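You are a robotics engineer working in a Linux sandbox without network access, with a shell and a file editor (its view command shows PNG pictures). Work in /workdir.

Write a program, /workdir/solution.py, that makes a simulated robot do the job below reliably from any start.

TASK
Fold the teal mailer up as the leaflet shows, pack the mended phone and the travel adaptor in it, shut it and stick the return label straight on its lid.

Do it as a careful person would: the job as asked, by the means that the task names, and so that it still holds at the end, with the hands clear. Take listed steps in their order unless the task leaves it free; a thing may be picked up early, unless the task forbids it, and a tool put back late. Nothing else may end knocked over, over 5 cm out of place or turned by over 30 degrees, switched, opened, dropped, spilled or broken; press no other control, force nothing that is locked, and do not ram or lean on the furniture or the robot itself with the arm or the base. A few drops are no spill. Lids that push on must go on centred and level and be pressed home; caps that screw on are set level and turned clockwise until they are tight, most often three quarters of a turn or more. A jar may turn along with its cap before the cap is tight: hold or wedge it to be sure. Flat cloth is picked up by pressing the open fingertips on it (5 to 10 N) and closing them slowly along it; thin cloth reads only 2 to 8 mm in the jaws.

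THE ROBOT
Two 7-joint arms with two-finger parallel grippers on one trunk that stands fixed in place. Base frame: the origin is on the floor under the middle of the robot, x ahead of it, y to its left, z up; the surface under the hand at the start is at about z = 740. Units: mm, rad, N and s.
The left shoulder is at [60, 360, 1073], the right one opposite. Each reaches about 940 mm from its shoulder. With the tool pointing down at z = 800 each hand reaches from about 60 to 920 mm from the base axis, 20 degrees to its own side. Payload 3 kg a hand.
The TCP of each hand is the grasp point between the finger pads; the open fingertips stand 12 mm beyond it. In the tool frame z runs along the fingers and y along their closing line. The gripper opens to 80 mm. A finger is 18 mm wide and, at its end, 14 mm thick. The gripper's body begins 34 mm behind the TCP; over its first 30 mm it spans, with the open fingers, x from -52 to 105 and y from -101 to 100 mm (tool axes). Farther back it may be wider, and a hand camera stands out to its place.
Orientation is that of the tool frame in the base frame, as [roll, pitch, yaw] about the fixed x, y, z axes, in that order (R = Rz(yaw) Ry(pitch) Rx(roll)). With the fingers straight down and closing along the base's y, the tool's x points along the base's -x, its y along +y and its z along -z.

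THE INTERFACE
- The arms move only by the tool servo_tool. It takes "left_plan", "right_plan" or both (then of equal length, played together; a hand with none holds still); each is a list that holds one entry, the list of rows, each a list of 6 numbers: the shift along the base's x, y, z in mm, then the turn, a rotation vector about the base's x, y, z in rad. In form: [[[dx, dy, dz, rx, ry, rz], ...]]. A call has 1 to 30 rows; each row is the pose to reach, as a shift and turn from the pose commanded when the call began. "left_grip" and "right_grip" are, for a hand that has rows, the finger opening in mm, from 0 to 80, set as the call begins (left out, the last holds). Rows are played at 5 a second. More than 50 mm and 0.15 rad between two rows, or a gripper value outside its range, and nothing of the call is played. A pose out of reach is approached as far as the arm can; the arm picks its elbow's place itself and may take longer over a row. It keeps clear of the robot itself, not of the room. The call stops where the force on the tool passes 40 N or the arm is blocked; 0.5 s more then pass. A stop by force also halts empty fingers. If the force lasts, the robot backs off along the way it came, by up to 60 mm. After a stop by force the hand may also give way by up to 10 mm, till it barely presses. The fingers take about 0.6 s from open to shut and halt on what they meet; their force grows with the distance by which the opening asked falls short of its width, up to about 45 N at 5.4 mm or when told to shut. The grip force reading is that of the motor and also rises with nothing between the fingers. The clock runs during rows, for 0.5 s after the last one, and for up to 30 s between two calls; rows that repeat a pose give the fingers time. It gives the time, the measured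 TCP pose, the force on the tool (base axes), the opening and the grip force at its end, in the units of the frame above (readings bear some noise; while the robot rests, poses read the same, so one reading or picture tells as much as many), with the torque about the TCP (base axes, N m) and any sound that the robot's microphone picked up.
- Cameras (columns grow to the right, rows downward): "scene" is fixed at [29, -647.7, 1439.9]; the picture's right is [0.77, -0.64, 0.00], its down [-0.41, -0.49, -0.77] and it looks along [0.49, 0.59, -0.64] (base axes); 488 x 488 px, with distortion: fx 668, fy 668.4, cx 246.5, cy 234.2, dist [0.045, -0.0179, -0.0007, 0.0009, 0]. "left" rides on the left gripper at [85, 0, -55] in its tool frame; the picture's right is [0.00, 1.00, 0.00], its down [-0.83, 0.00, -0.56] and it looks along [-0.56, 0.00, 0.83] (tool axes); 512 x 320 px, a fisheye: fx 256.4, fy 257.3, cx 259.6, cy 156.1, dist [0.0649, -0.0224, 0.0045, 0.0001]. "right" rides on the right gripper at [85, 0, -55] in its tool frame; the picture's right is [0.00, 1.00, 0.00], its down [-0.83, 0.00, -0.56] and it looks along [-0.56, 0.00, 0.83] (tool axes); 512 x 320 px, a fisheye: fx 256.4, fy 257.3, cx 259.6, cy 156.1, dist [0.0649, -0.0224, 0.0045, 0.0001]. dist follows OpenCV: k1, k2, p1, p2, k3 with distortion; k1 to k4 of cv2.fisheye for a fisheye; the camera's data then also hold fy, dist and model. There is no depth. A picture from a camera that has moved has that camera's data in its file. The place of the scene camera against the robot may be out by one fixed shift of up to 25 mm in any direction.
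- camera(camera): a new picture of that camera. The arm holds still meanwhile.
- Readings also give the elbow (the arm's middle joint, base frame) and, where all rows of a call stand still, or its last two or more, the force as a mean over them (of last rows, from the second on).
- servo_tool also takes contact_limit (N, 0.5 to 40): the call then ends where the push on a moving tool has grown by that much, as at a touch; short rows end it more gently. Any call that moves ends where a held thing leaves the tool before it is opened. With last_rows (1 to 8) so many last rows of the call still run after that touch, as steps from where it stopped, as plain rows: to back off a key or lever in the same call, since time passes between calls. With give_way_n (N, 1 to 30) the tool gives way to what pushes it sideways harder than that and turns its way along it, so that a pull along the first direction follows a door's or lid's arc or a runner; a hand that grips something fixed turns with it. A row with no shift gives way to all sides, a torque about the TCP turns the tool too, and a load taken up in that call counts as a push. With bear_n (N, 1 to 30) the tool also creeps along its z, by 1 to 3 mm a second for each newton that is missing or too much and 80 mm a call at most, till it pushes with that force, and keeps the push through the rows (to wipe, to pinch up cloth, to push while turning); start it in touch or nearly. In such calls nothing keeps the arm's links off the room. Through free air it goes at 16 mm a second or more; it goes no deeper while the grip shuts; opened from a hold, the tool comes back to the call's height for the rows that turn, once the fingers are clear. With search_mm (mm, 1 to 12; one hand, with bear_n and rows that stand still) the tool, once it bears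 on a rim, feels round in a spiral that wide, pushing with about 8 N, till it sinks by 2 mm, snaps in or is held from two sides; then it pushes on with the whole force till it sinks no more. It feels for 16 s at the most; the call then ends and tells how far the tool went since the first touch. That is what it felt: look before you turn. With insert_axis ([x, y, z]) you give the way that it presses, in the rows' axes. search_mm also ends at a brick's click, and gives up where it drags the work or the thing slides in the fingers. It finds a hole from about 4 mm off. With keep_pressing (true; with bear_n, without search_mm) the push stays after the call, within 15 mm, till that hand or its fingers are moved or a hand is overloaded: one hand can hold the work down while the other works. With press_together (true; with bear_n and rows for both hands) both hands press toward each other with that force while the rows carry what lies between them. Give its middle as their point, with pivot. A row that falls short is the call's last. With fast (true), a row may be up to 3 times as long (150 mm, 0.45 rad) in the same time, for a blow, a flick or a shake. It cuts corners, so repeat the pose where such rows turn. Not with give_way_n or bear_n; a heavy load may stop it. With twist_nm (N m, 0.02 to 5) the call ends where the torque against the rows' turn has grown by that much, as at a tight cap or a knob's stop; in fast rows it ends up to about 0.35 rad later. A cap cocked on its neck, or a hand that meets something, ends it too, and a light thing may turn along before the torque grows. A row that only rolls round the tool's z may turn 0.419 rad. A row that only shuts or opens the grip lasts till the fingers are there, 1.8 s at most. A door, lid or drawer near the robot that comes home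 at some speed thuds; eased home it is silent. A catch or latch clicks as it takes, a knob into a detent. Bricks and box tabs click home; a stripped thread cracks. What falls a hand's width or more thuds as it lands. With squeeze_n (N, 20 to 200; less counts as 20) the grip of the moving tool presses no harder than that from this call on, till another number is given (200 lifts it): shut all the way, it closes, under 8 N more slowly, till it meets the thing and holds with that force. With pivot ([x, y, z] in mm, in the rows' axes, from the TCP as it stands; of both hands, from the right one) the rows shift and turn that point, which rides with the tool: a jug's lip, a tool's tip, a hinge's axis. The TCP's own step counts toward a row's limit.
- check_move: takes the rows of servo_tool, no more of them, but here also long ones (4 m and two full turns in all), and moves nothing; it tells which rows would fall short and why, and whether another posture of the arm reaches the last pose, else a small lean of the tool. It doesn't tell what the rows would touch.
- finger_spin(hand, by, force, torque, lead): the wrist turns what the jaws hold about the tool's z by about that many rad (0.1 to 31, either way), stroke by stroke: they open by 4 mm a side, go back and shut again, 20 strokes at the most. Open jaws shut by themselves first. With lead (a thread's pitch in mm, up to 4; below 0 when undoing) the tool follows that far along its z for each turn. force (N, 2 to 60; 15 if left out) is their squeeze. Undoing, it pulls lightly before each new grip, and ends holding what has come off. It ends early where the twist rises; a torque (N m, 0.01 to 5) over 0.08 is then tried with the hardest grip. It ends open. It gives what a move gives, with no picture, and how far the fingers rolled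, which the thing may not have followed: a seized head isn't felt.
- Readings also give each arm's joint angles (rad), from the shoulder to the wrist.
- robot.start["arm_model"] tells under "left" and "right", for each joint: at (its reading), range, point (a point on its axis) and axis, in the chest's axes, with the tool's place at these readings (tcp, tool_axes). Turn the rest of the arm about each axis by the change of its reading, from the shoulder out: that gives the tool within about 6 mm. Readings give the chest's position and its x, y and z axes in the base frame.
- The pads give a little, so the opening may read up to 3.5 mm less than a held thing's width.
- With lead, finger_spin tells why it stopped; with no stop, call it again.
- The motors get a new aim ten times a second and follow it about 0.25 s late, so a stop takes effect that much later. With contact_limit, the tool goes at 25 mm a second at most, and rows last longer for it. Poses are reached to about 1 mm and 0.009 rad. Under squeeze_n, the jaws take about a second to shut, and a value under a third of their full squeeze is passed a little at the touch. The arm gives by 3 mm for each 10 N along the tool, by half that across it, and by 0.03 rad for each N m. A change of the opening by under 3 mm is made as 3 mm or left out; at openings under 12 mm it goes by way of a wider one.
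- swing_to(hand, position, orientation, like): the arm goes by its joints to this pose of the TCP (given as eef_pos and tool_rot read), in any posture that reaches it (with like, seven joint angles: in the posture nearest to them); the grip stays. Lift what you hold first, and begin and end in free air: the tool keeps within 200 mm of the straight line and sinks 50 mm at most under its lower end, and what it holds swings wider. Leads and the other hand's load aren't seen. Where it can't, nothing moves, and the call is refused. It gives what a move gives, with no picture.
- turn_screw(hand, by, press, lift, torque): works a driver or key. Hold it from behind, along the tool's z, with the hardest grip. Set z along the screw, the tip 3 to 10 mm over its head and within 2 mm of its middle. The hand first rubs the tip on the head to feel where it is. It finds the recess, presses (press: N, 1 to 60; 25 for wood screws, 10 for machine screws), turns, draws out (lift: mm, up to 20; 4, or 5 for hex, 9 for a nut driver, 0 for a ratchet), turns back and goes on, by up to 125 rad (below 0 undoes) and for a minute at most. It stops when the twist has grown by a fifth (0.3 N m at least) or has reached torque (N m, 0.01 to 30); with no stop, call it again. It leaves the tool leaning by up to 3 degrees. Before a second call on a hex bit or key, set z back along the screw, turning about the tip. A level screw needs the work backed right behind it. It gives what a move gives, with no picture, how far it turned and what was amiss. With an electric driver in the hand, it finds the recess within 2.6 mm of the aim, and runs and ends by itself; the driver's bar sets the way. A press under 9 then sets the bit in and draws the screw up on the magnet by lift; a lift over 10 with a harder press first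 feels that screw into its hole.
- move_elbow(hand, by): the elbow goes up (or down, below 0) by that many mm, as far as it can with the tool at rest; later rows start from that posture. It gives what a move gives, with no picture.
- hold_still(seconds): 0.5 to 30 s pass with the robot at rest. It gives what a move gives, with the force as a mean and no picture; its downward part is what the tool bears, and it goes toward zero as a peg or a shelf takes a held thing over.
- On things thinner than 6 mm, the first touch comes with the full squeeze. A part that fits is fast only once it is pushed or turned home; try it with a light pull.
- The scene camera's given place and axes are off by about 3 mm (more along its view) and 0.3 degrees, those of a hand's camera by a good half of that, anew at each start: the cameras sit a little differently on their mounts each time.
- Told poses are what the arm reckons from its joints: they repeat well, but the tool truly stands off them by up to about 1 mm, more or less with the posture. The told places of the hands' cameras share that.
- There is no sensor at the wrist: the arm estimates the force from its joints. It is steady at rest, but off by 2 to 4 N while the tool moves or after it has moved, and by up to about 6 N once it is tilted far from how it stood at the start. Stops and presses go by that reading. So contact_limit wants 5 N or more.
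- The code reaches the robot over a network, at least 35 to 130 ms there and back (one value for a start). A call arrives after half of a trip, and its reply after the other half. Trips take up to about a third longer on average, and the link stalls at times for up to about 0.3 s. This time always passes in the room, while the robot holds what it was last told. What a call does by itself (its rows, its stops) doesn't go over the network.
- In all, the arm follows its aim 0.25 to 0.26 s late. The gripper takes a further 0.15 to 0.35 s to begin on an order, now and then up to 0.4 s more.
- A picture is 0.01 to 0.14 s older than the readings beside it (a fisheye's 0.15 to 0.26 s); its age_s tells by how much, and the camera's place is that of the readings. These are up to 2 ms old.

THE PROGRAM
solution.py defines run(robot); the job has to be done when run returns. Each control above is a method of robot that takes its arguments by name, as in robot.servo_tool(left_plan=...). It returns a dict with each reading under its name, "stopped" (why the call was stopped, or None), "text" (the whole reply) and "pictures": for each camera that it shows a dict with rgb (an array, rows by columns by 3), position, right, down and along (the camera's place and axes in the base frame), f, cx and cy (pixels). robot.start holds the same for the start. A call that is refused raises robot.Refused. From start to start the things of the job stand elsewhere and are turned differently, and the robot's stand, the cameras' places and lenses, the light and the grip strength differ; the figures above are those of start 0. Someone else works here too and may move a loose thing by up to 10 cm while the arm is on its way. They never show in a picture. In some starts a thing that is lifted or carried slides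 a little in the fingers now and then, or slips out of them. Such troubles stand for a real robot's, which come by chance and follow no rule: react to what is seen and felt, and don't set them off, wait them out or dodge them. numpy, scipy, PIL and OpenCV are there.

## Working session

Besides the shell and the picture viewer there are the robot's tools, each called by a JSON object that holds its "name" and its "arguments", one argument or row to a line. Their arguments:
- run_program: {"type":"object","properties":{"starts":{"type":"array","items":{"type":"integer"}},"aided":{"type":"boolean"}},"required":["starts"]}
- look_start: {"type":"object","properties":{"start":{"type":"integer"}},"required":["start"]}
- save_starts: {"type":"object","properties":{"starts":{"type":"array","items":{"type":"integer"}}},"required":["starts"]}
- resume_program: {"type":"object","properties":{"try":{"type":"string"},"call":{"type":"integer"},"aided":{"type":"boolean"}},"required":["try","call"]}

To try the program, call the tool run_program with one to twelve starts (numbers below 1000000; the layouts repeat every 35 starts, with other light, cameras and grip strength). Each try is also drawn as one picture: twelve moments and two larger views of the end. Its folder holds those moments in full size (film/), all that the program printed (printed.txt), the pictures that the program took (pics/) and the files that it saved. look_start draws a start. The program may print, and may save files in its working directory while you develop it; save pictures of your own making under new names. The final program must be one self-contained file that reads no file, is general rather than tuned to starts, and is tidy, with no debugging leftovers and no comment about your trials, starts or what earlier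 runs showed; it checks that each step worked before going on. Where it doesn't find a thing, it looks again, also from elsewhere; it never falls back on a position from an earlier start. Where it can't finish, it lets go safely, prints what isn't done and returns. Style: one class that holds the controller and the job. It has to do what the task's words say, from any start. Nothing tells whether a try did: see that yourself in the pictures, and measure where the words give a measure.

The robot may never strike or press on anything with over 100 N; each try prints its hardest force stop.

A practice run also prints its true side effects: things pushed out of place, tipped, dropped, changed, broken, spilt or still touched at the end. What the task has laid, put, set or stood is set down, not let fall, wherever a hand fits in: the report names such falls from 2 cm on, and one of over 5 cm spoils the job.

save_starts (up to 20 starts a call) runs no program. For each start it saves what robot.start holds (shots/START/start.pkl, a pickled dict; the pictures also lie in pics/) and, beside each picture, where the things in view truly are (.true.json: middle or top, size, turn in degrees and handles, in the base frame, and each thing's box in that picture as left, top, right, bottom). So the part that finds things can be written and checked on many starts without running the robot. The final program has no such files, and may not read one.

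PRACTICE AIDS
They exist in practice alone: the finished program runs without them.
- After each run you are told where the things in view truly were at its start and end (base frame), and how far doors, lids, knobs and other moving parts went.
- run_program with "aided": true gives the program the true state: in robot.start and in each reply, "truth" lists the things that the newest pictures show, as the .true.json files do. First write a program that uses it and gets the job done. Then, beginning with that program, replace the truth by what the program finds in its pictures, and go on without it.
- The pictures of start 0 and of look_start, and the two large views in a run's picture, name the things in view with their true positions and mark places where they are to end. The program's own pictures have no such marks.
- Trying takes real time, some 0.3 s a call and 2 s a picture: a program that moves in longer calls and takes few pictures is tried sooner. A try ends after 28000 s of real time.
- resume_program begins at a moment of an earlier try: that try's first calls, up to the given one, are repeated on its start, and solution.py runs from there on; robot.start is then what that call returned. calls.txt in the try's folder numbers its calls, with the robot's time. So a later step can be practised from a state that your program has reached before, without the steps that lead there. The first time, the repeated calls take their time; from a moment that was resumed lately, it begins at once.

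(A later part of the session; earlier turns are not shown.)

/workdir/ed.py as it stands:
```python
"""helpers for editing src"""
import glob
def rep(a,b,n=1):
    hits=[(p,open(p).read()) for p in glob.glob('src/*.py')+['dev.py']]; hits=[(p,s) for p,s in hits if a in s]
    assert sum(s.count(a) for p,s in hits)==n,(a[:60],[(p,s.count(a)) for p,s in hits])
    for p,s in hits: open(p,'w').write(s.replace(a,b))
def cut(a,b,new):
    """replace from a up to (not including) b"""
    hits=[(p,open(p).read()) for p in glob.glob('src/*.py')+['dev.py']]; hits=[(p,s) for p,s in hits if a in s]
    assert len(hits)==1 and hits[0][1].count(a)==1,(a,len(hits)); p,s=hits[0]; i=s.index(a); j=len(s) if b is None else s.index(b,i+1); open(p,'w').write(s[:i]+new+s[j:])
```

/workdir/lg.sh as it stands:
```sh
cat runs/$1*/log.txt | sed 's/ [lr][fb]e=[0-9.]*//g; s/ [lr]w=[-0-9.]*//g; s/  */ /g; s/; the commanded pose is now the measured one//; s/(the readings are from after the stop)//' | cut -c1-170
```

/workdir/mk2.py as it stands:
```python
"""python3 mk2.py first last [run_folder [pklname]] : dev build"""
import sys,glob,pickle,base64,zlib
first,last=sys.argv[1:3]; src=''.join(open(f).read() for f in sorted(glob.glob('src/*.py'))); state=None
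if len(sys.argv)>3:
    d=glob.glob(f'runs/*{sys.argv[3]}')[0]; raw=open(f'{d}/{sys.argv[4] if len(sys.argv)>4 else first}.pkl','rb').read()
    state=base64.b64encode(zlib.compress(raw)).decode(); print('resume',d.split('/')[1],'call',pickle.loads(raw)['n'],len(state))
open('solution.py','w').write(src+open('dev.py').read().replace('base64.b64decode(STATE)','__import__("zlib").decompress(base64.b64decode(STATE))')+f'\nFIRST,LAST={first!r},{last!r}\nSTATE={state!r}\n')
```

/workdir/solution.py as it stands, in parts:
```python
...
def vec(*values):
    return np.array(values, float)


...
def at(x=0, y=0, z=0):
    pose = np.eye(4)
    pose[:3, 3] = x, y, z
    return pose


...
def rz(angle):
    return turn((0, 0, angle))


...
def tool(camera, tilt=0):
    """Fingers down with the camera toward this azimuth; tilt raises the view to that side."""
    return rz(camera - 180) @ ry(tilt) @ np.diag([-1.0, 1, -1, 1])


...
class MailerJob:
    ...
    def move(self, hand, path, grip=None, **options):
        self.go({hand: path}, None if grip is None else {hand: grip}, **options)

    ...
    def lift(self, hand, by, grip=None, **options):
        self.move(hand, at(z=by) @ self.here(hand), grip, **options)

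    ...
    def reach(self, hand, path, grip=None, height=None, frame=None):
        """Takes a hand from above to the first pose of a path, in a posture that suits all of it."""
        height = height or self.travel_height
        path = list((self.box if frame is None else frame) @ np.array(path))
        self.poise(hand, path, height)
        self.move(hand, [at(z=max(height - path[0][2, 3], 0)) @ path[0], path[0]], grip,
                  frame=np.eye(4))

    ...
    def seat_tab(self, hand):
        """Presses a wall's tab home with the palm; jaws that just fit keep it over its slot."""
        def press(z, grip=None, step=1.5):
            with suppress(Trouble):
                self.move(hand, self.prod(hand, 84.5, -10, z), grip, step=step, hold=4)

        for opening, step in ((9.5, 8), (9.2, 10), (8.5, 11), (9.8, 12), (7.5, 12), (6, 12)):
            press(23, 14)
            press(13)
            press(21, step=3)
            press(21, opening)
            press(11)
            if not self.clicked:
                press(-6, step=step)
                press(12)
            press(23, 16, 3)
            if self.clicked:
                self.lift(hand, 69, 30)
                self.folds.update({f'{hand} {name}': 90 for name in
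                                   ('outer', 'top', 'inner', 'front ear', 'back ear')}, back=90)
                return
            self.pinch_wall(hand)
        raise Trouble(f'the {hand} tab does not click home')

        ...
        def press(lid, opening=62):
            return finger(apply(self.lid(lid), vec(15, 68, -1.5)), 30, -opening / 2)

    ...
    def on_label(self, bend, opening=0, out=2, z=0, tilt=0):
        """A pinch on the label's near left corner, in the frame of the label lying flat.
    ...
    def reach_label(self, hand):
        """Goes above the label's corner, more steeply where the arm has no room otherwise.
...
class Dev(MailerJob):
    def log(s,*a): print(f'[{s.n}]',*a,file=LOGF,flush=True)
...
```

{"name": "resume_program", "arguments": {
  "try": "130_start14",
  "call": 356,
  "aided": true
}}

```text
start 14: the program ran to its end; ended at 604 s after 14 calls; force stops 2, the hardest at 54 N; side effects: none; picture: runs/132_start14/film.png
truly, at the start (base frame, mm): teal mailer middle [702.0, -112.0, 741.0], turned 49.0 degrees; mended phone middle [635.0, 222.0, 748.0], turned -47.0 degrees; teal mailer inside top [699.0, -109.0, 743.0], turned 49.0 degrees; travel adaptor middle [767.0, 232.0, 751.0], turned 158.0 degrees; return label middle [458.0, -390.0, 815.0], turned -90.0 degrees; label feeder middle [509.0, -390.0, 777.0], turned -90.0 degrees; teal mailer left inner wall middle [578.0, -255.0, 741.0], turned to -0.0 degrees (shut 90.0, open 0.0); teal mailer left wall top middle [600.0, -229.0, 741.0], turned to -0.0 degrees (shut 90.0, open 0.0); teal mailer left outer wall middle [623.0, -203.0, 741.0], turned to -0.0 degrees (shut 90.0, open 0.0); teal mailer right lid wing middle [643.0, 71.0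, 741.0], turned to 0.0 degrees (shut 90.0, open 0.0); teal mailer left front ear middle [693.0, -247.0, 741.0], turned to -0.0 degrees (shut 90.0, open 0.0); teal mailer left back ear middle [570.0, -140.0, 741.0], turned to 0.0 degrees (shut 90.0, open 0.0); teal mailer tuck flap middle [519.0, 47.0, 741.0], turned to -0.0 degrees (shut 90.0, open 0.0); teal mailer right back ear middle [711.0, 23.0, 741.0], turned to 0.0 degrees (shut 90.0, open 0.0); teal mailer lid middle [578.0, -4.0, 741.0], turned to -0.0 degrees (shut 90.0, open 0.0); teal mailer left lid wing middle [512.0, -80.0, 741.0], turned to 0.0 degrees (shut 90.0, open 0.0)
truly, at the end (base frame, mm): teal mailer middle [534.0, 138.0, 741.0], turned -93.0 degrees; mended phone middle [731.0, 399.0, 748.0], turned 180.0 degrees; teal mailer inside top [538.0, 138.0, 743.0], turned -93.0 degrees; travel adaptor middle [824.0, 427.0, 751.0], turned 180.0 degrees; return label middle [458.0, -390.0, 815.0], turned -90.0 degrees; teal mailer right inner wall middle [530.0, 57.0, 773.0], turned to 85.3 degrees (shut 90.0, open 0.0); teal mailer right outer wall middle [530.0, 50.0, 773.0], turned to 89.6 degrees (shut 90.0, open 0.0); teal mailer right front ear middle [500.0, 55.0, 773.0], turned to 89.4 degrees (shut 90.0, open 0.0); teal mailer left front ear middle [507.0, 231.0, 773.0], turned to 72.9 degrees (shut 90.0, open 0.0); teal mailer right wall top middle [530.0, 53.0, 804.0], turned to 94.0 degrees (shut 90.0, open 0.0); teal mailer right back ear middle [560.0, 52.0, 772.0], turned to 89.4 degrees (shut 90.0, open 0.0); teal mailer left back ear middle [568.0, 226.0, 772.0], turned to 77.8 degrees (shut 90.0, open 0.0); teal mailer left outer wall middle [540.0, 258.0, 742.0], turned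 to 0.1 degrees (shut 90.0, open 0.0); teal mailer front wall middle [481.0, 141.0, 773.0], turned to 87.3 degrees (shut 90.0, open 0.0); teal mailer left wall top middle [541.0, 293.0, 742.0], turned to -0.0 degrees (shut 90.0, open 0.0); teal mailer back wall middle [586.0, 136.0, 773.0], turned to 88.4 degrees (shut 90.0, open 0.0)
truly, parts that move: teal mailer left inner wall turns from 90 (shut) to 0 (open) degrees: -0 at the start, -0 to -0 on the way, -0 at the end; teal mailer left wall top turns from 90 (shut) to 0 (open) degrees: -0 at the start, -0 to -0 on the way, -0 at the end; teal mailer left outer wall turns from 90 (shut) to 0 (open) degrees: -0 at the start, -0 to 5.2 on the way, 0.1 at the end; teal mailer right lid wing turns from 90 (shut) to 0 (open) degrees: 0 at the start, -17 to 0.3 on the way, -5 at the end; teal mailer left front ear turns from 90 (shut) to 0 (open) degrees: -0 at the start, -1.5 to 144.7 on the way, 72.9 at the end; teal mailer left back ear turns from 90 (shut) to 0 (open) degrees: 0 at the start, 0 to 143.5 on the way, 77.8 at the end; teal mailer tuck flap turns from 90 (shut) to 0 (open) degrees: -0 at the start, -0 to 0.1 on the way, 0.1 at the end; teal mailer right back ear turns from 90 (shut) to 0 (open) degrees: 0 at the start, -1.3 to 144.5 on the way, 89.4 at the end
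The mailer is folded, packed, shut and labelled.
```

```bash
cd /workdir && sh lg.sh 132
```

```text
[333] 13 F=87.2 b=88.3 ro=90.4 rt=89.7 ri=89.7 (0.5 -3.6 0.8) l[-76. -30.6 53.8] F4 w46 r[83.2 -9.2 19.8] F11 w16
[335] 23 F=87.2 ro=89.5 rt=89.9 ri=89.5 (1.5 -3.5 1.8) l[-76.1 -30.5 53.7] F4 w46 r[ 84.9 -10.1 22.8] F2 w16
[337] 9 F=87.2 b=88.4 ro=90.4 rt=90.1 ri=89.2 (1.5 -3.5 0.8) l[-76. -30.8 54. ] F4 w46 r[83.3 -9.4 19.6] F24 w16
[339] 23 F=87.2 ro=89.5 rt=90.2 ri=89.2 (1.5 -3.5 0.8) l[-76.1 -30.5 53.7] F4 w46 r[84.8 -9.6 22.9] F2 w16
[340] # ['stopped in row 5 (right hand): the force on the tool passed its limit at 52 N ']
[341] -6 F=87.3 b=88.4 ro=89.6 rt=94.0 ri=85.3 (1.5 -3.5 0.8) l[-76.3 -30.4 53.7] F3 w46 r[81.9 -8.6 19.5] F3 w16
[343] 12 F=87.3 b=88.4 ro=89.5 rt=94.0 ri=85.3 (1.5 -3.5 0.8) l[-76.1 -30.7 53.9] F3 w46 r[82.3 -8.7 19.4] F17 w16
[345] 23 F=87.3 b=88.4 ro=89.6 rt=94.0 ri=85.3 (-0.5 -2.6 1.8) l[-76.1 -30.5 53.7] F3 w46 r[84.9 -9.8 22.5] F1 w16
```

```bash
cd /workdir && python3 - <<'E'
from ed import *
rep('''            if self.clicked:
                self.lift(hand, 69, 30)
''','''            if self.clicked:
                press(13)
                press(23, step=3)
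                self.lift(hand, 69, 30)
''')
E
cat > exp.py <<'E'
def experiment(s):
    hand='right'; W=np.eye(4)
    s.reach('left',[at(540,345,980)@tool(180)],frame=W); s.box=at(530,80,740)@rz(-91)
    for n,x,y,yaw in [(0, 414, -383, -66), (31, 439, -282, -62), (10, 452, -420, -63), (21, 478, -394, -60),(22, 519, -379, -78),(99,400,-390,-90),(98,400,-330,-80),(28, 537, -401, -51)]:
        s.things['label']=at(x,y,740)@rz(yaw); s.seek=lambda *a: s.things['label']; s.picture=lambda h: None
        try:
            frame,op=s.reach_label(hand); s.move(hand,[s.on_label(0,op,s.label_slant-22,-5),s.on_label(48),at(0,-10,60)@s.on_label(48)],frame=frame); q=vec(*s.last['right_joint angles']); n0=s.n
            s.reach(hand,[at(z=50)@s.on_label(48,tilt=52),s.on_label(48)],frame=s.box@at(20,1,64.5)); s.log('L',n,s.label_slant,q,vec(*s.last['right_joint angles']),s.n-n0)
        except Trouble as e: s.log('L',n,'fail',e)
    del s.seek,s.picture
E
python3 mk2.py experiment experiment && cat exp.py >> solution.py
```

```text
(no output)
```

{"name": "run_program", "arguments": {
  "starts": [34],
  "aided": true
}}

```text
start 34: the program ran to its end; ended at 200 s after 118 calls; force stops 0; side effects: none; picture: runs/133_start34/film.png
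truly, at the start (base frame, mm): teal mailer middle [553.0, 53.0, 741.0], turned -116.0 degrees; mended phone middle [717.0, 467.0, 748.0], turned 159.0 degrees; teal mailer inside top [557.0, 51.0, 743.0], turned -116.0 degrees; travel adaptor middle [838.0, 291.0, 751.0], turned 175.0 degrees; return label middle [775.0, -127.0, 815.0], turned -128.0 degrees; teal mailer right outer wall middle [500.0, -55.0, 741.0], turned to -0.0 degrees (shut 90.0, open 0.0); teal mailer right wall top middle [485.0, -86.0, 741.0], turned to -0.0 degrees (shut 90.0, open 0.0); teal mailer right inner wall middle [470.0, -117.0, 741.0], turned to -0.0 degrees (shut 90.0, open 0.0); teal mailer right front ear middle [433.0, -8.0, 741.0], turned to -0.0 degrees (shut 90.0, open 0.0); teal mailer right back ear middle [579.0, -79.0, 741.0], turned to 0.0 degrees (shut 90.0, open 0.0); teal mailer front wall middle [479.0, 89.0, 741.0], turned to 0.0 degrees (shut 90.0, open 0.0); teal mailer back wall middle [628.0, 17.0, 741.0], turned to -0.0 degrees (shut 90.0, open 0.0); teal mailer right lid wing middle [657.0, -109.0, 741.0], turned to 0.0 degrees (shut 90.0, open 0.0); teal mailer lid middle [701.0, -19.0, 741.0], turned to -0.0 degrees (shut 90.0, open 0.0); teal mailer left front ear middle [527.0, 186.0, 741.0], turned to -0.0 degrees (shut 90.0, open 0.0); teal mailer left outer wall middle [606.0, 161.0, 741.0], turned to -0.0 degrees (shut 90.0, open 0.0)
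truly, at the end (base frame, mm): teal mailer middle [553.0, 53.0, 741.0], turned -116.0 degrees; mended phone middle [717.0, 467.0, 748.0], turned 159.0 degrees; teal mailer inside top [557.0, 51.0, 743.0], turned -116.0 degrees; travel adaptor middle [838.0, 291.0, 751.0], turned 175.0 degrees; return label middle [775.0, -127.0, 815.0], turned -128.0 degrees; teal mailer front wall middle [479.0, 89.0, 741.0], turned to 0.0 degrees (shut 90.0, open 0.0); teal mailer left front ear middle [527.0, 186.0, 741.0], turned to -0.0 degrees (shut 90.0, open 0.0); teal mailer left outer wall middle [606.0, 161.0, 741.0], turned to -0.0 degrees (shut 90.0, open 0.0); teal mailer back wall middle [628.0, 17.0, 741.0], turned to -0.0 degrees (shut 90.0, open 0.0); teal mailer right front ear middle [433.0, -8.0, 741.0], turned to -0.0 degrees (shut 90.0, open 0.0); teal mailer left wall top middle [621.0, 192.0, 741.0], turned to -0.0 degrees (shut 90.0, open 0.0); teal mailer right outer wall middle [500.0, -55.0, 741.0], turned to -0.0 degrees (shut 90.0, open 0.0); teal mailer left back ear middle [673.0, 114.0, 741.0], turned to 0.0 degrees (shut 90.0, open 0.0); teal mailer left inner wall middle [636.0, 223.0, 741.0], turned to -0.0 degrees (shut 90.0, open 0.0); teal mailer right back ear middle [579.0, -79.0, 741.0], turned to 0.0 degrees (shut 90.0, open 0.0); teal mailer right wall top middle [485.0, -86.0, 741.0], turned to -0.0 degrees (shut 90.0, open 0.0)
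truly, parts that move: teal mailer right outer wall turns from 90 (shut) to 0 (open) degrees: -0 at the start, -0 to -0 on the way, -0 at the end; teal mailer right wall top turns from 90 (shut) to 0 (open) degrees: -0 at the start, -0 to -0 on the way, -0 at the end; teal mailer right inner wall turns from 90 (shut) to 0 (open) degrees: -0 at the start, -0 to -0 on the way, -0 at the end; teal mailer right front ear turns from 90 (shut) to 0 (open) degrees: -0 at the start, -0 to -0 on the way, -0 at the end; teal mailer right back ear turns from 90 (shut) to 0 (open) degrees: 0 at the start, 0 to 0 on the way, 0 at the end; teal mailer front wall turns from 90 (shut) to 0 (open) degrees: 0 at the start, 0 to 0 on the way, 0 at the end; teal mailer back wall turns from 90 (shut) to 0 (open) degrees: -0 at the start, -0 to -0 on the way, -0 at the end; teal mailer right lid wing turns from 90 (shut) to 0 (open) degrees: 0 at the start, 0 to 0 on the way, 0 at the end
The mailer is folded, packed, shut and labelled.
```

```bash
cd /workdir && sed 's/right hand would fall short: //' runs/133_start34/log.txt | cut -c1-130 | uniq -c
```

```text
      1 [15] L 0 42 [ 0.5 -0.4 -0.6  3.   2.4  0.2  1.8] [-0.2  1.   1.3  2.  -1.9  1.3  0.4] 4
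      1 [28] L 31 42 [ 0.7 -0.3 -0.4  2.9  2.8  0.2  1.7] [-0.2  1.   1.3  2.  -1.9  1.3  0.4] 4
      1 [41] L 10 42 [ 1.  -0.6 -1.3  2.8  2.4 -0.   1.5] [-0.2  1.   1.3  2.  -1.9  1.2  0.4] 4
      1 [54] L 21 42 [ 1.2 -0.5 -1.4  2.7  2.4  0.   1.5] [-0.2  1.   1.3  2.  -1.9  1.3  0.4] 4
      1 [67] L 22 42 [-1.9  1.   1.4  2.8 -2.3  0.5 -0.3] [-0.2  1.   1.3  2.  -1.9  1.2  0.4] 4
      1 [74] cannot follow row 2, 3, 4, 5 (row 2: the arm would meet the robot's body; short by 28.0 mm and 0.0 rad; another posture of th
      1 [76] cannot follow row 2, 3, 4, 5 (row 2: the arm would meet the robot's body; short by 27.0 mm and 0.0 rad; another posture of th
      1 [79] cannot follow row 3, 4 (row 3: the arm would meet the robot's body; short by 45.0 mm and 0.0 rad; another posture of the arm 
      1 [81] cannot follow row 3, 4 (row 3: the arm would meet the robot's body; short by 42.0 mm and 0.0 rad; another posture of the arm 
      1 [84] cannot follow row 3, 4 (row 3: the arm would meet the robot's body; short by 34.0 mm and 0.0 rad; another posture of the arm 
      1 [86] cannot follow row 3, 4 (row 3: the arm would meet the robot's body; short by 31.0 mm and 0.0 rad; another posture of the arm 
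      1 [87] L 99 fail the label is out of reach
      1 [93] cannot follow row 2, 3, 4, 5 (row 2: the arm would meet the robot's body; short by 28.0 mm and 0.0 rad; another posture of th
      1 [95] cannot follow row 2, 3, 4 (row 2: the arm would meet the robot's body; short by 7.0 mm and 0.0 rad; another posture of the ar
      1 [98] cannot follow row 3, 4 (row 3: the arm would meet the robot's body; short by 44.0 mm and 0.0 rad; another posture of the arm 
      1 [100] cannot follow row 3, 4 (row 3: the arm would meet the robot's body; short by 44.0 mm and 0.0 rad; another posture of the arm
      1 [103] cannot follow row 3, 4 (row 3: the arm would meet the robot's body; short by 31.0 mm and 0.0 rad; another posture of the arm
      1 [105] cannot follow row 3, 4 (row 3: the arm would meet the robot's body; short by 34.0 mm and 0.0 rad; another posture of the arm
      1 [106] L 98 fail the label is out of reach
      1 [118] L 28 42 [ 1.3 -0.7 -1.9  2.8 -0.8 -0.1 -2.1] [-0.2  1.   1.3  2.  -1.9  1.3  0.4] 4
```

```bash
cd /workdir && python3 mk2.py survey stick_label
```

```text
(no output)
```

{"name": "run_program", "arguments": {
  "starts": [0,22,31,10,13,18,21,1,2,3,5,6],
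  "aided": true
}}

```text
start 0: the program ran to its end; ended at 1136 s after 721 calls; force stops 1, the hardest at 54 N; side effects: none; picture: runs/134_start0/film.png
truly, at the start (base frame, mm): teal mailer middle [532.0, -63.0, 741.0], turned -57.0 degrees; mended phone middle [590.0, 217.0, 748.0], turned 65.0 degrees; teal mailer inside top [535.0, -61.0, 743.0], turned -57.0 degrees; travel adaptor middle [414.0, 291.0, 751.0], turned 74.0 degrees; return label middle [414.0, -383.0, 815.0], turned -66.0 degrees; teal mailer right inner wall middle [636.0, -221.0, 741.0], turned to -0.0 degrees (shut 90.0, open 0.0); teal mailer right wall top middle [617.0, -193.0, 741.0], turned to -0.0 degrees (shut 90.0, open 0.0); teal mailer left inner wall middle [428.0, 94.0, 741.0], turned to -0.0 degrees (shut 90.0, open 0.0); teal mailer right outer wall middle [598.0, -164.0, 741.0], turned to -0.0 degrees (shut 90.0, open 0.0); teal mailer left lid wing middle [614.0, 110.0, 741.0], turned to 0.0 degrees (shut 90.0, open 0.0); label feeder middle [460.0, -362.0, 777.0], turned -66.0 degrees; teal mailer right front ear middle [523.0, -198.0, 741.0], turned to -0.0 degrees (shut 90.0, open 0.0); teal mailer left back ear middle [541.0, 71.0, 741.0], turned to 0.0 degrees (shut 90.0, open 0.0); teal mailer left wall top middle [447.0, 66.0, 741.0], turned to -0.0 degrees (shut 90.0, open 0.0); teal mailer right back ear middle [659.0, -109.0, 741.0], turned to 0.0 degrees (shut 90.0, open 0.0); teal mailer left outer wall middle [466.0, 37.0, 741.0], turned to -0.0 degrees (shut 90.0, open 0.0)
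truly, at the end (base frame, mm): teal mailer middle [530.0, 71.0, 741.0], turned -92.0 degrees; return label middle [529.0, 51.0, 804.0], turned -93.0 degrees; label feeder middle [459.0, -362.0, 777.0], turned -66.0 degrees; teal mailer left wall top middle [534.0, 156.0, 805.0], turned to 89.6 degrees (shut 90.0, open 0.0); teal mailer left outer wall middle [534.0, 159.0, 773.0], turned to 89.6 degrees (shut 90.0, open 0.0); teal mailer left lid wing middle [535.0, 147.0, 779.0], turned to 91.1 degrees (shut 90.0, open 0.0); teal mailer left inner wall middle [534.0, 152.0, 774.0], turned to 89.7 degrees (shut 90.0, open 0.0); teal mailer left front ear middle [505.0, 157.0, 772.0], turned to 89.4 degrees (shut 90.0, open 0.0); teal mailer right wall top middle [527.0, -14.0, 805.0], turned to 90.2 degrees (shut 90.0, open 0.0); teal mailer lid middle [531.0, 71.0, 802.0], turned to 91.5 degrees (shut 90.0, open 0.0); teal mailer right outer wall middle [527.0, -18.0, 773.0], turned to 89.6 degrees (shut 90.0, open 0.0); teal mailer right inner wall middle [527.0, -10.0, 774.0], turned to 89.2 degrees (shut 90.0, open 0.0); teal mailer right lid wing middle [529.0, -6.0, 779.0], turned to 90.5 degrees (shut 90.0, open 0.0); teal mailer front wall middle [478.0, 73.0, 773.0], turned to 89.2 degrees (shut 90.0, open 0.0); teal mailer tuck flap middle [481.0, 73.0, 772.0], turned to 88.1 degrees (shut 90.0, open 0.0); teal mailer back wall middle [581.0, 69.0, 773.0], turned to 91.2 degrees (shut 90.0, open 0.0)
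truly, parts that move: teal mailer right inner wall turns from 90 (shut) to 0 (open) degrees: -0 at the start, -0 to 111.4 on the way, 89.2 at the end; teal mailer right wall top turns from 90 (shut) to 0 (open) degrees: -0 at the start, -0 to 99.4 on the way, 90.2 at the end; teal mailer left inner wall turns from 90 (shut) to 0 (open) degrees: -0 at the start, -0 to 109.8 on the way, 89.7 at the end; teal mailer right outer wall turns from 90 (shut) to 0 (open) degrees: -0 at the start, -1.6 to 90.4 on the way, 89.6 at the end; teal mailer left lid wing turns from 90 (shut) to 0 (open) degrees: 0 at the start, -16.8 to 172 on the way, 91.1 at the end; teal mailer right front ear turns from 90 (shut) to 0 (open) degrees: -0 at the start, -0.1 to 137.3 on the way, 89.4 at the end; teal mailer left back ear turns from 90 (shut) to 0 (open) degrees: 0 at the start, 0 to 143 on the way, 89.5 at the end; teal mailer left wall top turns from 90 (shut) to 0 (open) degrees: -0 at the start, -0 to 99.5 on the way, 89.6 at the end
The mailer is folded, packed, shut and labelled.

start 22: the program ran to its end; ended at 469 s after 295 calls; force stops 0; side effects: none; picture: runs/134_start22/film.png
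truly, at the start (base frame, mm): teal mailer middle [492.0, -27.0, 741.0], turned -78.0 degrees; mended phone middle [698.0, 176.0, 748.0], turned -167.0 degrees; teal mailer inside top [496.0, -26.0, 743.0], turned -78.0 degrees; travel adaptor middle [561.0, 293.0, 751.0], turned 45.0 degrees; return label middle [519.0, -379.0, 815.0], turned -78.0 degrees; teal mailer left back ear middle [550.0, 95.0, 741.0], turned to 0.0 degrees (shut 90.0, open 0.0); teal mailer left inner wall middle [454.0, 158.0, 741.0], turned to -0.0 degrees (shut 90.0, open 0.0); teal mailer left lid wing middle [633.0, 105.0, 741.0], turned to 0.0 degrees (shut 90.0, open 0.0); teal mailer left wall top middle [461.0, 125.0, 741.0], turned to -0.0 degrees (shut 90.0, open 0.0); teal mailer left outer wall middle [468.0, 91.0, 741.0], turned to -0.0 degrees (shut 90.0, open 0.0); label feeder middle [569.0, -369.0, 777.0], turned -78.0 degrees; teal mailer right inner wall middle [531.0, -212.0, 741.0], turned to -0.0 degrees (shut 90.0, open 0.0); teal mailer right back ear middle [594.0, -115.0, 741.0], turned to 0.0 degrees (shut 90.0, open 0.0); teal mailer right wall top middle [524.0, -178.0, 741.0], turned to -0.0 degrees (shut 90.0, open 0.0); teal mailer right lid wing middle [674.0, -91.0, 741.0], turned to 0.0 degrees (shut 90.0, open 0.0); teal mailer right outer wall middle [517.0, -144.0, 741.0], turned to -0.0 degrees (shut 90.0, open 0.0)
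truly, at the end (base frame, mm): teal mailer middle [547.0, 134.0, 741.0], turned -95.0 degrees; mended phone middle [784.0, 423.0, 748.0], turned -90.0 degrees; teal mailer inside top [551.0, 134.0, 743.0], turned -95.0 degrees; travel adaptor middle [778.0, 324.0, 751.0], turned 90.0 degrees; return label middle [519.0, -379.0, 815.0], turned -78.0 degrees; teal mailer tuck flap middle [658.0, 125.0, 923.0], turned to 0.2 degrees (shut 90.0, open 0.0); teal mailer left lid wing middle [643.0, 227.0, 848.0], turned to -3.3 degrees (shut 90.0, open 0.0); teal mailer lid middle [633.0, 127.0, 849.0], turned to -0.5 degrees (shut 90.0, open 0.0); teal mailer left front ear middle [485.0, 228.0, 775.0], turned to 81.9 degrees (shut 90.0, open 0.0); teal mailer left back ear middle [594.0, 218.0, 777.0], turned to 83.3 degrees (shut 90.0, open 0.0); teal mailer front wall middle [468.0, 141.0, 755.0], turned to 25.3 degrees (shut 90.0, open 0.0); label feeder middle [569.0, -369.0, 777.0], turned -78.0 degrees; teal mailer right lid wing middle [627.0, 27.0, 848.0], turned to -5.0 degrees (shut 90.0, open 0.0); teal mailer back wall middle [608.0, 129.0, 772.0], turned to 72.0 degrees (shut 90.0, open 0.0); teal mailer left outer wall middle [557.0, 254.0, 742.0], turned to 0.1 degrees (shut 90.0, open 0.0); teal mailer right inner wall middle [534.0, -23.0, 814.0], turned to 1.3 degrees (shut 90.0, open 0.0)
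truly, parts that move: teal mailer left back ear turns from 90 (shut) to 0 (open) degrees: 0 at the start, 0 to 143.6 on the way, 83.3 at the end; teal mailer left inner wall turns from 90 (shut) to 0 (open) degrees: -0 at the start, -0 to -0 on the way, -0 at the end; teal mailer left lid wing turns from 90 (shut) to 0 (open) degrees: 0 at the start, -15.4 to 2.7 on the way, -3.3 at the end; teal mailer left wall top turns from 90 (shut) to 0 (open) degrees: -0 at the start, -0 to -0 on the way, -0 at the end; teal mailer left outer wall turns from 90 (shut) to 0 (open) degrees: -0 at the start, -0 to 4.4 on the way, 0.1 at the end; teal mailer right inner wall turns from 90 (shut) to 0 (open) degrees: -0 at the start, -0 to 3.4 on the way, 1.3 at the end; teal mailer right back ear turns from 90 (shut) to 0 (open) degrees: 0 at the start, -2 to 144.8 on the way, 84.1 at the end; teal mailer right wall top turns from 90 (shut) to 0 (open) degrees: -0 at the start, -0 to 4.5 on the way, 1.2 at the end
Trouble while trying to lock the right wall: the left hand has missed the card
Trouble while trying to lock the right wall: the left hand has missed the card
Trouble while trying to lock the right wall: the left hand has missed the card
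Not done: lock the right wall, lock the left wall, open the lid wide, pack the phone, pack the adaptor, fold the left wing, fold the right wing, shut the lid, stick the label on

start 31: the program ran to its end; ended at 1126 s after 684 calls; force stops 3, the hardest at 54 N; side effects: none; picture: runs/134_start31/film.png
truly, at the start (base frame, mm): teal mailer middle [559.0, 95.0, 741.0], turned -85.0 degrees; mended phone middle [440.0, 311.0, 748.0], turned 17.0 degrees; teal mailer inside top [563.0, 95.0, 743.0], turned -85.0 degrees; travel adaptor middle [573.0, 496.0, 751.0], turned 6.0 degrees; return label middle [439.0, -282.0, 815.0], turned -62.0 degrees; teal mailer right back ear middle [650.0, -5.0, 741.0], turned to 0.0 degrees (shut 90.0, open 0.0); teal mailer right outer wall middle [570.0, -25.0, 741.0], turned to -0.0 degrees (shut 90.0, open 0.0); teal mailer right wall top middle [573.0, -59.0, 741.0], turned to -0.0 degrees (shut 90.0, open 0.0); teal mailer left inner wall middle [542.0, 283.0, 741.0], turned to -0.0 degrees (shut 90.0, open 0.0); teal mailer right inner wall middle [576.0, -93.0, 741.0], turned to -0.0 degrees (shut 90.0, open 0.0); teal mailer right lid wing middle [732.0, 10.0, 741.0], turned to 0.0 degrees (shut 90.0, open 0.0); teal mailer left wall top middle [545.0, 249.0, 741.0], turned to -0.0 degrees (shut 90.0, open 0.0); teal mailer right front ear middle [488.0, -20.0, 741.0], turned to -0.0 degrees (shut 90.0, open 0.0); teal mailer back wall middle [642.0, 102.0, 741.0], turned to -0.0 degrees (shut 90.0, open 0.0); teal mailer left outer wall middle [548.0, 214.0, 741.0], turned to -0.0 degrees (shut 90.0, open 0.0); teal mailer lid middle [723.0, 110.0, 741.0], turned to -0.0 degrees (shut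 90.0, open 0.0)
truly, at the end (base frame, mm): teal mailer middle [532.0, 77.0, 741.0], turned -90.0 degrees; mended phone middle [532.0, 82.0, 751.0], turned 180.0 degrees; return label middle [439.0, -282.0, 815.0], turned -62.0 degrees; teal mailer tuck flap middle [601.0, 76.0, 909.0], turned to 83.6 degrees (shut 90.0, open 0.0); teal mailer lid middle [605.0, 76.0, 850.0], turned to -24.1 degrees (shut 90.0, open 0.0); teal mailer right lid wing middle [583.0, -1.0, 859.0], turned to 89.6 degrees (shut 90.0, open 0.0); teal mailer left lid wing middle [584.0, 153.0, 859.0], turned to 91.2 degrees (shut 90.0, open 0.0); teal mailer left wall top middle [532.0, 162.0, 805.0], turned to 88.1 degrees (shut 90.0, open 0.0); teal mailer right wall top middle [531.0, -8.0, 805.0], turned to 89.4 degrees (shut 90.0, open 0.0); teal mailer left front ear middle [503.0, 162.0, 772.0], turned to 89.4 degrees (shut 90.0, open 0.0); teal mailer left inner wall middle [532.0, 158.0, 774.0], turned to 91.2 degrees (shut 90.0, open 0.0); teal mailer left outer wall middle [532.0, 165.0, 773.0], turned to 89.6 degrees (shut 90.0, open 0.0); teal mailer back wall middle [583.0, 77.0, 773.0], turned to 89.4 degrees (shut 90.0, open 0.0); teal mailer front wall middle [480.0, 77.0, 773.0], turned to 90.0 degrees (shut 90.0, open 0.0); teal mailer right inner wall middle [531.0, -5.0, 774.0], turned to 90.0 degrees (shut 90.0, open 0.0); teal mailer right outer wall middle [531.0, -12.0, 773.0], turned to 89.6 degrees (shut 90.0, open 0.0)
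truly, parts that move: teal mailer right back ear turns from 90 (shut) to 0 (open) degrees: 0 at the start, -0.6 to 144 on the way, 89.4 at the end; teal mailer right outer wall turns from 90 (shut) to 0 (open) degrees: -0 at the start, -1.7 to 90.4 on the way, 89.6 at the end; teal mailer right wall top turns from 90 (shut) to 0 (open) degrees: -0 at the start, -0.1 to 99 on the way, 89.4 at the end; teal mailer left inner wall turns from 90 (shut) to 0 (open) degrees: -0 at the start, -0 to 110.9 on the way, 91.2 at the end; teal mailer right inner wall turns from 90 (shut) to 0 (open) degrees: -0 at the start, -0.1 to 110.9 on the way, 90 at the end; teal mailer right lid wing turns from 90 (shut) to 0 (open) degrees: 0 at the start, -16.2 to 172 on the way, 89.6 at the end; teal mailer left wall top turns from 90 (shut) to 0 (open) degrees: -0 at the start, -0 to 93.5 on the way, 88.1 at the end; teal mailer right front ear turns from 90 (shut) to 0 (open) degrees: -0 at the start, -0.1 to 136.9 on the way, 89.4 at the end
Trouble while trying to shut the lid: stopped (right hand): the held thing left the tool; the commanded pose is now the measured one
Trouble while trying to shut the lid: the right hand has missed the card
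Trouble while trying to shut the lid: the right hand has missed the card
Not done: shut the lid, stick the label on

start 10: the program ran to its end; ended at 1048 s after 664 calls; force stops 0; side effects: none; picture: runs/134_start10/film.png
truly, at the start (base frame, mm): teal mailer middle [530.0, 9.0, 741.0], turned -102.0 degrees; mended phone middle [539.0, 325.0, 748.0], turned -82.0 degrees; teal mailer inside top [534.0, 8.0, 743.0], turned -102.0 degrees; travel adaptor middle [681.0, 165.0, 751.0], turned -20.0 degrees; return label middle [452.0, -420.0, 815.0], turned -63.0 degrees; teal mailer left inner wall middle [570.0, 193.0, 741.0], turned to -0.0 degrees (shut 90.0, open 0.0); teal mailer left wall top middle [563.0, 160.0, 741.0], turned to -0.0 degrees (shut 90.0, open 0.0); teal mailer left outer wall middle [556.0, 126.0, 741.0], turned to -0.0 degrees (shut 90.0, open 0.0); teal mailer left front ear middle [473.0, 131.0, 741.0], turned to -0.0 degrees (shut 90.0, open 0.0); teal mailer left back ear middle [633.0, 96.0, 741.0], turned to 0.0 degrees (shut 90.0, open 0.0); teal mailer front wall middle [449.0, 26.0, 741.0], turned to 0.0 degrees (shut 90.0, open 0.0); teal mailer left lid wing middle [712.0, 71.0, 741.0], turned to 0.0 degrees (shut 90.0, open 0.0); teal mailer right inner wall middle [489.0, -176.0, 741.0], turned to -0.0 degrees (shut 90.0, open 0.0); teal mailer right wall top middle [497.0, -143.0, 741.0], turned to -0.0 degrees (shut 90.0, open 0.0); teal mailer back wall middle [611.0, -9.0, 741.0], turned to -0.0 degrees (shut 90.0, open 0.0); teal mailer right outer wall middle [504.0, -109.0, 741.0], turned to -0.0 degrees (shut 90.0, open 0.0)
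truly, at the end (base frame, mm): teal mailer middle [527.0, 72.0, 741.0], turned -94.0 degrees; return label middle [526.0, 53.0, 804.0], turned -93.0 degrees; label feeder middle [498.0, -397.0, 777.0], turned -63.0 degrees; teal mailer left wall top middle [533.0, 157.0, 805.0], turned to 89.3 degrees (shut 90.0, open 0.0); teal mailer left outer wall middle [533.0, 161.0, 773.0], turned to 89.6 degrees (shut 90.0, open 0.0); teal mailer left lid wing middle [534.0, 148.0, 779.0], turned to 91.5 degrees (shut 90.0, open 0.0); teal mailer left inner wall middle [532.0, 153.0, 774.0], turned to 90.0 degrees (shut 90.0, open 0.0); teal mailer left front ear middle [503.0, 159.0, 772.0], turned to 89.4 degrees (shut 90.0, open 0.0); teal mailer right wall top middle [522.0, -13.0, 804.0], turned to 90.6 degrees (shut 90.0, open 0.0); teal mailer lid middle [528.0, 72.0, 802.0], turned to 91.5 degrees (shut 90.0, open 0.0); teal mailer right outer wall middle [522.0, -16.0, 773.0], turned to 89.6 degrees (shut 90.0, open 0.0); teal mailer right lid wing middle [524.0, -5.0, 779.0], turned to 90.1 degrees (shut 90.0, open 0.0); teal mailer right inner wall middle [522.0, -9.0, 774.0], turned to 88.7 degrees (shut 90.0, open 0.0); teal mailer front wall middle [475.0, 75.0, 773.0], turned to 89.2 degrees (shut 90.0, open 0.0); teal mailer tuck flap middle [478.0, 75.0, 772.0], turned to 88.1 degrees (shut 90.0, open 0.0); teal mailer back wall middle [578.0, 69.0, 773.0], turned to 91.2 degrees (shut 90.0, open 0.0)
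truly, parts that move: teal mailer left inner wall turns from 90 (shut) to 0 (open) degrees: -0 at the start, -0 to 110.2 on the way, 90 at the end; teal mailer left wall top turns from 90 (shut) to 0 (open) degrees: -0 at the start, -0 to 99.4 on the way, 89.3 at the end; teal mailer left outer wall turns from 90 (shut) to 0 (open) degrees: -0 at the start, -0 to 90.4 on the way, 89.6 at the end; teal mailer left front ear turns from 90 (shut) to 0 (open) degrees: -0 at the start, -0.4 to 141.1 on the way, 89.4 at the end; teal mailer left back ear turns from 90 (shut) to 0 (open) degrees: 0 at the start, 0 to 144.3 on the way, 89.5 at the end; teal mailer front wall turns from 90 (shut) to 0 (open) degrees: 0 at the start, -1.7 to 123.3 on the way, 89.2 at the end; teal mailer left lid wing turns from 90 (shut) to 0 (open) degrees: 0 at the start, -15.5 to 172 on the way, 91.5 at the end; teal mailer right inner wall turns from 90 (shut) to 0 (open) degrees: -0 at the start, -0.1 to 111.9 on the way, 88.7 at the end
The mailer is folded, packed, shut and labelled.

start 13: the program ran to its end; ended at 434 s after 265 calls; force stops 0; side effects: none; picture: runs/134_start13/film.png
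truly, at the start (base frame, mm): teal mailer middle [490.0, 217.0, 741.0], turned -48.0 degrees; mended phone middle [644.0, 503.0, 748.0], turned 94.0 degrees; teal mailer inside top [493.0, 220.0, 743.0], turned -48.0 degrees; travel adaptor middle [464.0, 521.0, 751.0], turned -69.0 degrees; return label middle [440.0, -259.0, 815.0], turned -101.0 degrees; teal mailer right inner wall middle [616.0, 77.0, 741.0], turned to -0.0 degrees (shut 90.0, open 0.0); teal mailer right wall top middle [593.0, 102.0, 741.0], turned to -0.0 degrees (shut 90.0, open 0.0); teal mailer right outer wall middle [570.0, 128.0, 741.0], turned to -0.0 degrees (shut 90.0, open 0.0); teal mailer right front ear middle [501.0, 83.0, 741.0], turned to -0.0 degrees (shut 90.0, open 0.0); teal mailer left lid wing middle [545.0, 401.0, 741.0], turned to 0.0 degrees (shut 90.0, open 0.0); teal mailer right back ear middle [622.0, 192.0, 741.0], turned to 0.0 degrees (shut 90.0, open 0.0); teal mailer left back ear middle [478.0, 352.0, 741.0], turned to 0.0 degrees (shut 90.0, open 0.0); teal mailer left inner wall middle [363.0, 357.0, 741.0], turned to -0.0 degrees (shut 90.0, open 0.0); teal mailer left wall top middle [386.0, 332.0, 741.0], turned to -0.0 degrees (shut 90.0, open 0.0); mailer leaflet middle [929.0, 103.0, 873.0], turned -90.0 degrees; teal mailer left outer wall middle [409.0, 306.0, 741.0], turned to -0.0 degrees (shut 90.0, open 0.0)
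truly, at the end (base frame, mm): teal mailer middle [600.0, 198.0, 741.0], turned -91.0 degrees; mended phone middle [644.0, 503.0, 748.0], turned 94.0 degrees; teal mailer inside top [604.0, 198.0, 743.0], turned -91.0 degrees; travel adaptor middle [464.0, 521.0, 751.0], turned -69.0 degrees; return label middle [440.0, -259.0, 815.0], turned -101.0 degrees; teal mailer tuck flap middle [719.0, 196.0, 920.0], turned to 0.1 degrees (shut 90.0, open 0.0); teal mailer left lid wing middle [694.0, 297.0, 846.0], turned to -4.7 degrees (shut 90.0, open 0.0); teal mailer left front ear middle [533.0, 286.0, 775.0], turned to 84.1 degrees (shut 90.0, open 0.0); teal mailer lid middle [691.0, 197.0, 847.0], turned to -0.6 degrees (shut 90.0, open 0.0); label feeder middle [490.0, -269.0, 777.0], turned -101.0 degrees; teal mailer left back ear middle [642.0, 285.0, 778.0], turned to 83.3 degrees (shut 90.0, open 0.0); teal mailer front wall middle [521.0, 199.0, 756.0], turned to 27.8 degrees (shut 90.0, open 0.0); teal mailer left outer wall middle [601.0, 318.0, 742.0], turned to 0.0 degrees (shut 90.0, open 0.0); teal mailer left wall top middle [602.0, 353.0, 742.0], turned to 0.0 degrees (shut 90.0, open 0.0); teal mailer back wall middle [662.0, 197.0, 771.0], turned to 69.6 degrees (shut 90.0, open 0.0); teal mailer left inner wall middle [602.0, 387.0, 742.0], turned to -0.0 degrees (shut 90.0, open 0.0)
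truly, parts that move: teal mailer right inner wall turns from 90 (shut) to 0 (open) degrees: -0 at the start, -0 to 3.7 on the way, 1.1 at the end; teal mailer right wall top turns from 90 (shut) to 0 (open) degrees: -0 at the start, -0 to 4.9 on the way, 1.2 at the end; teal mailer right outer wall turns from 90 (shut) to 0 (open) degrees: -0 at the start, -1.5 to 87.9 on the way, 42.7 at the end; teal mailer right front ear turns from 90 (shut) to 0 (open) degrees: -0 at the start, -0.7 to 134.6 on the way, 78.1 at the end; teal mailer left lid wing turns from 90 (shut) to 0 (open) degrees: 0 at the start, -16.5 to 2.2 on the way, -4.7 at the end; teal mailer right back ear turns from 90 (shut) to 0 (open) degrees: 0 at the start, -0.6 to 144.1 on the way, 83.6 at the end; teal mailer left back ear turns from 90 (shut) to 0 (open) degrees: 0 at the start, 0 to 143.6 on the way, 83.3 at the end; teal mailer left inner wall turns from 90 (shut) to 0 (open) degrees: -0 at the start, -0.1 to -0 on the way, -0 at the end
Trouble while trying to lock the right wall: the left hand has missed the card
Trouble while trying to lock the right wall: the left hand has missed the card
Trouble while trying to lock the right wall: the mailer does not look as it should
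Not done: lock the right wall, lock the left wall, open the lid wide, pack the phone, pack the adaptor, fold the left wing, fold the right wing, shut the lid, stick the label on

start 18: the program ran to its end; ended at 1116 s after 701 calls; force stops 4, the hardest at 62 N; side effects: none; picture: runs/134_start18/film.png
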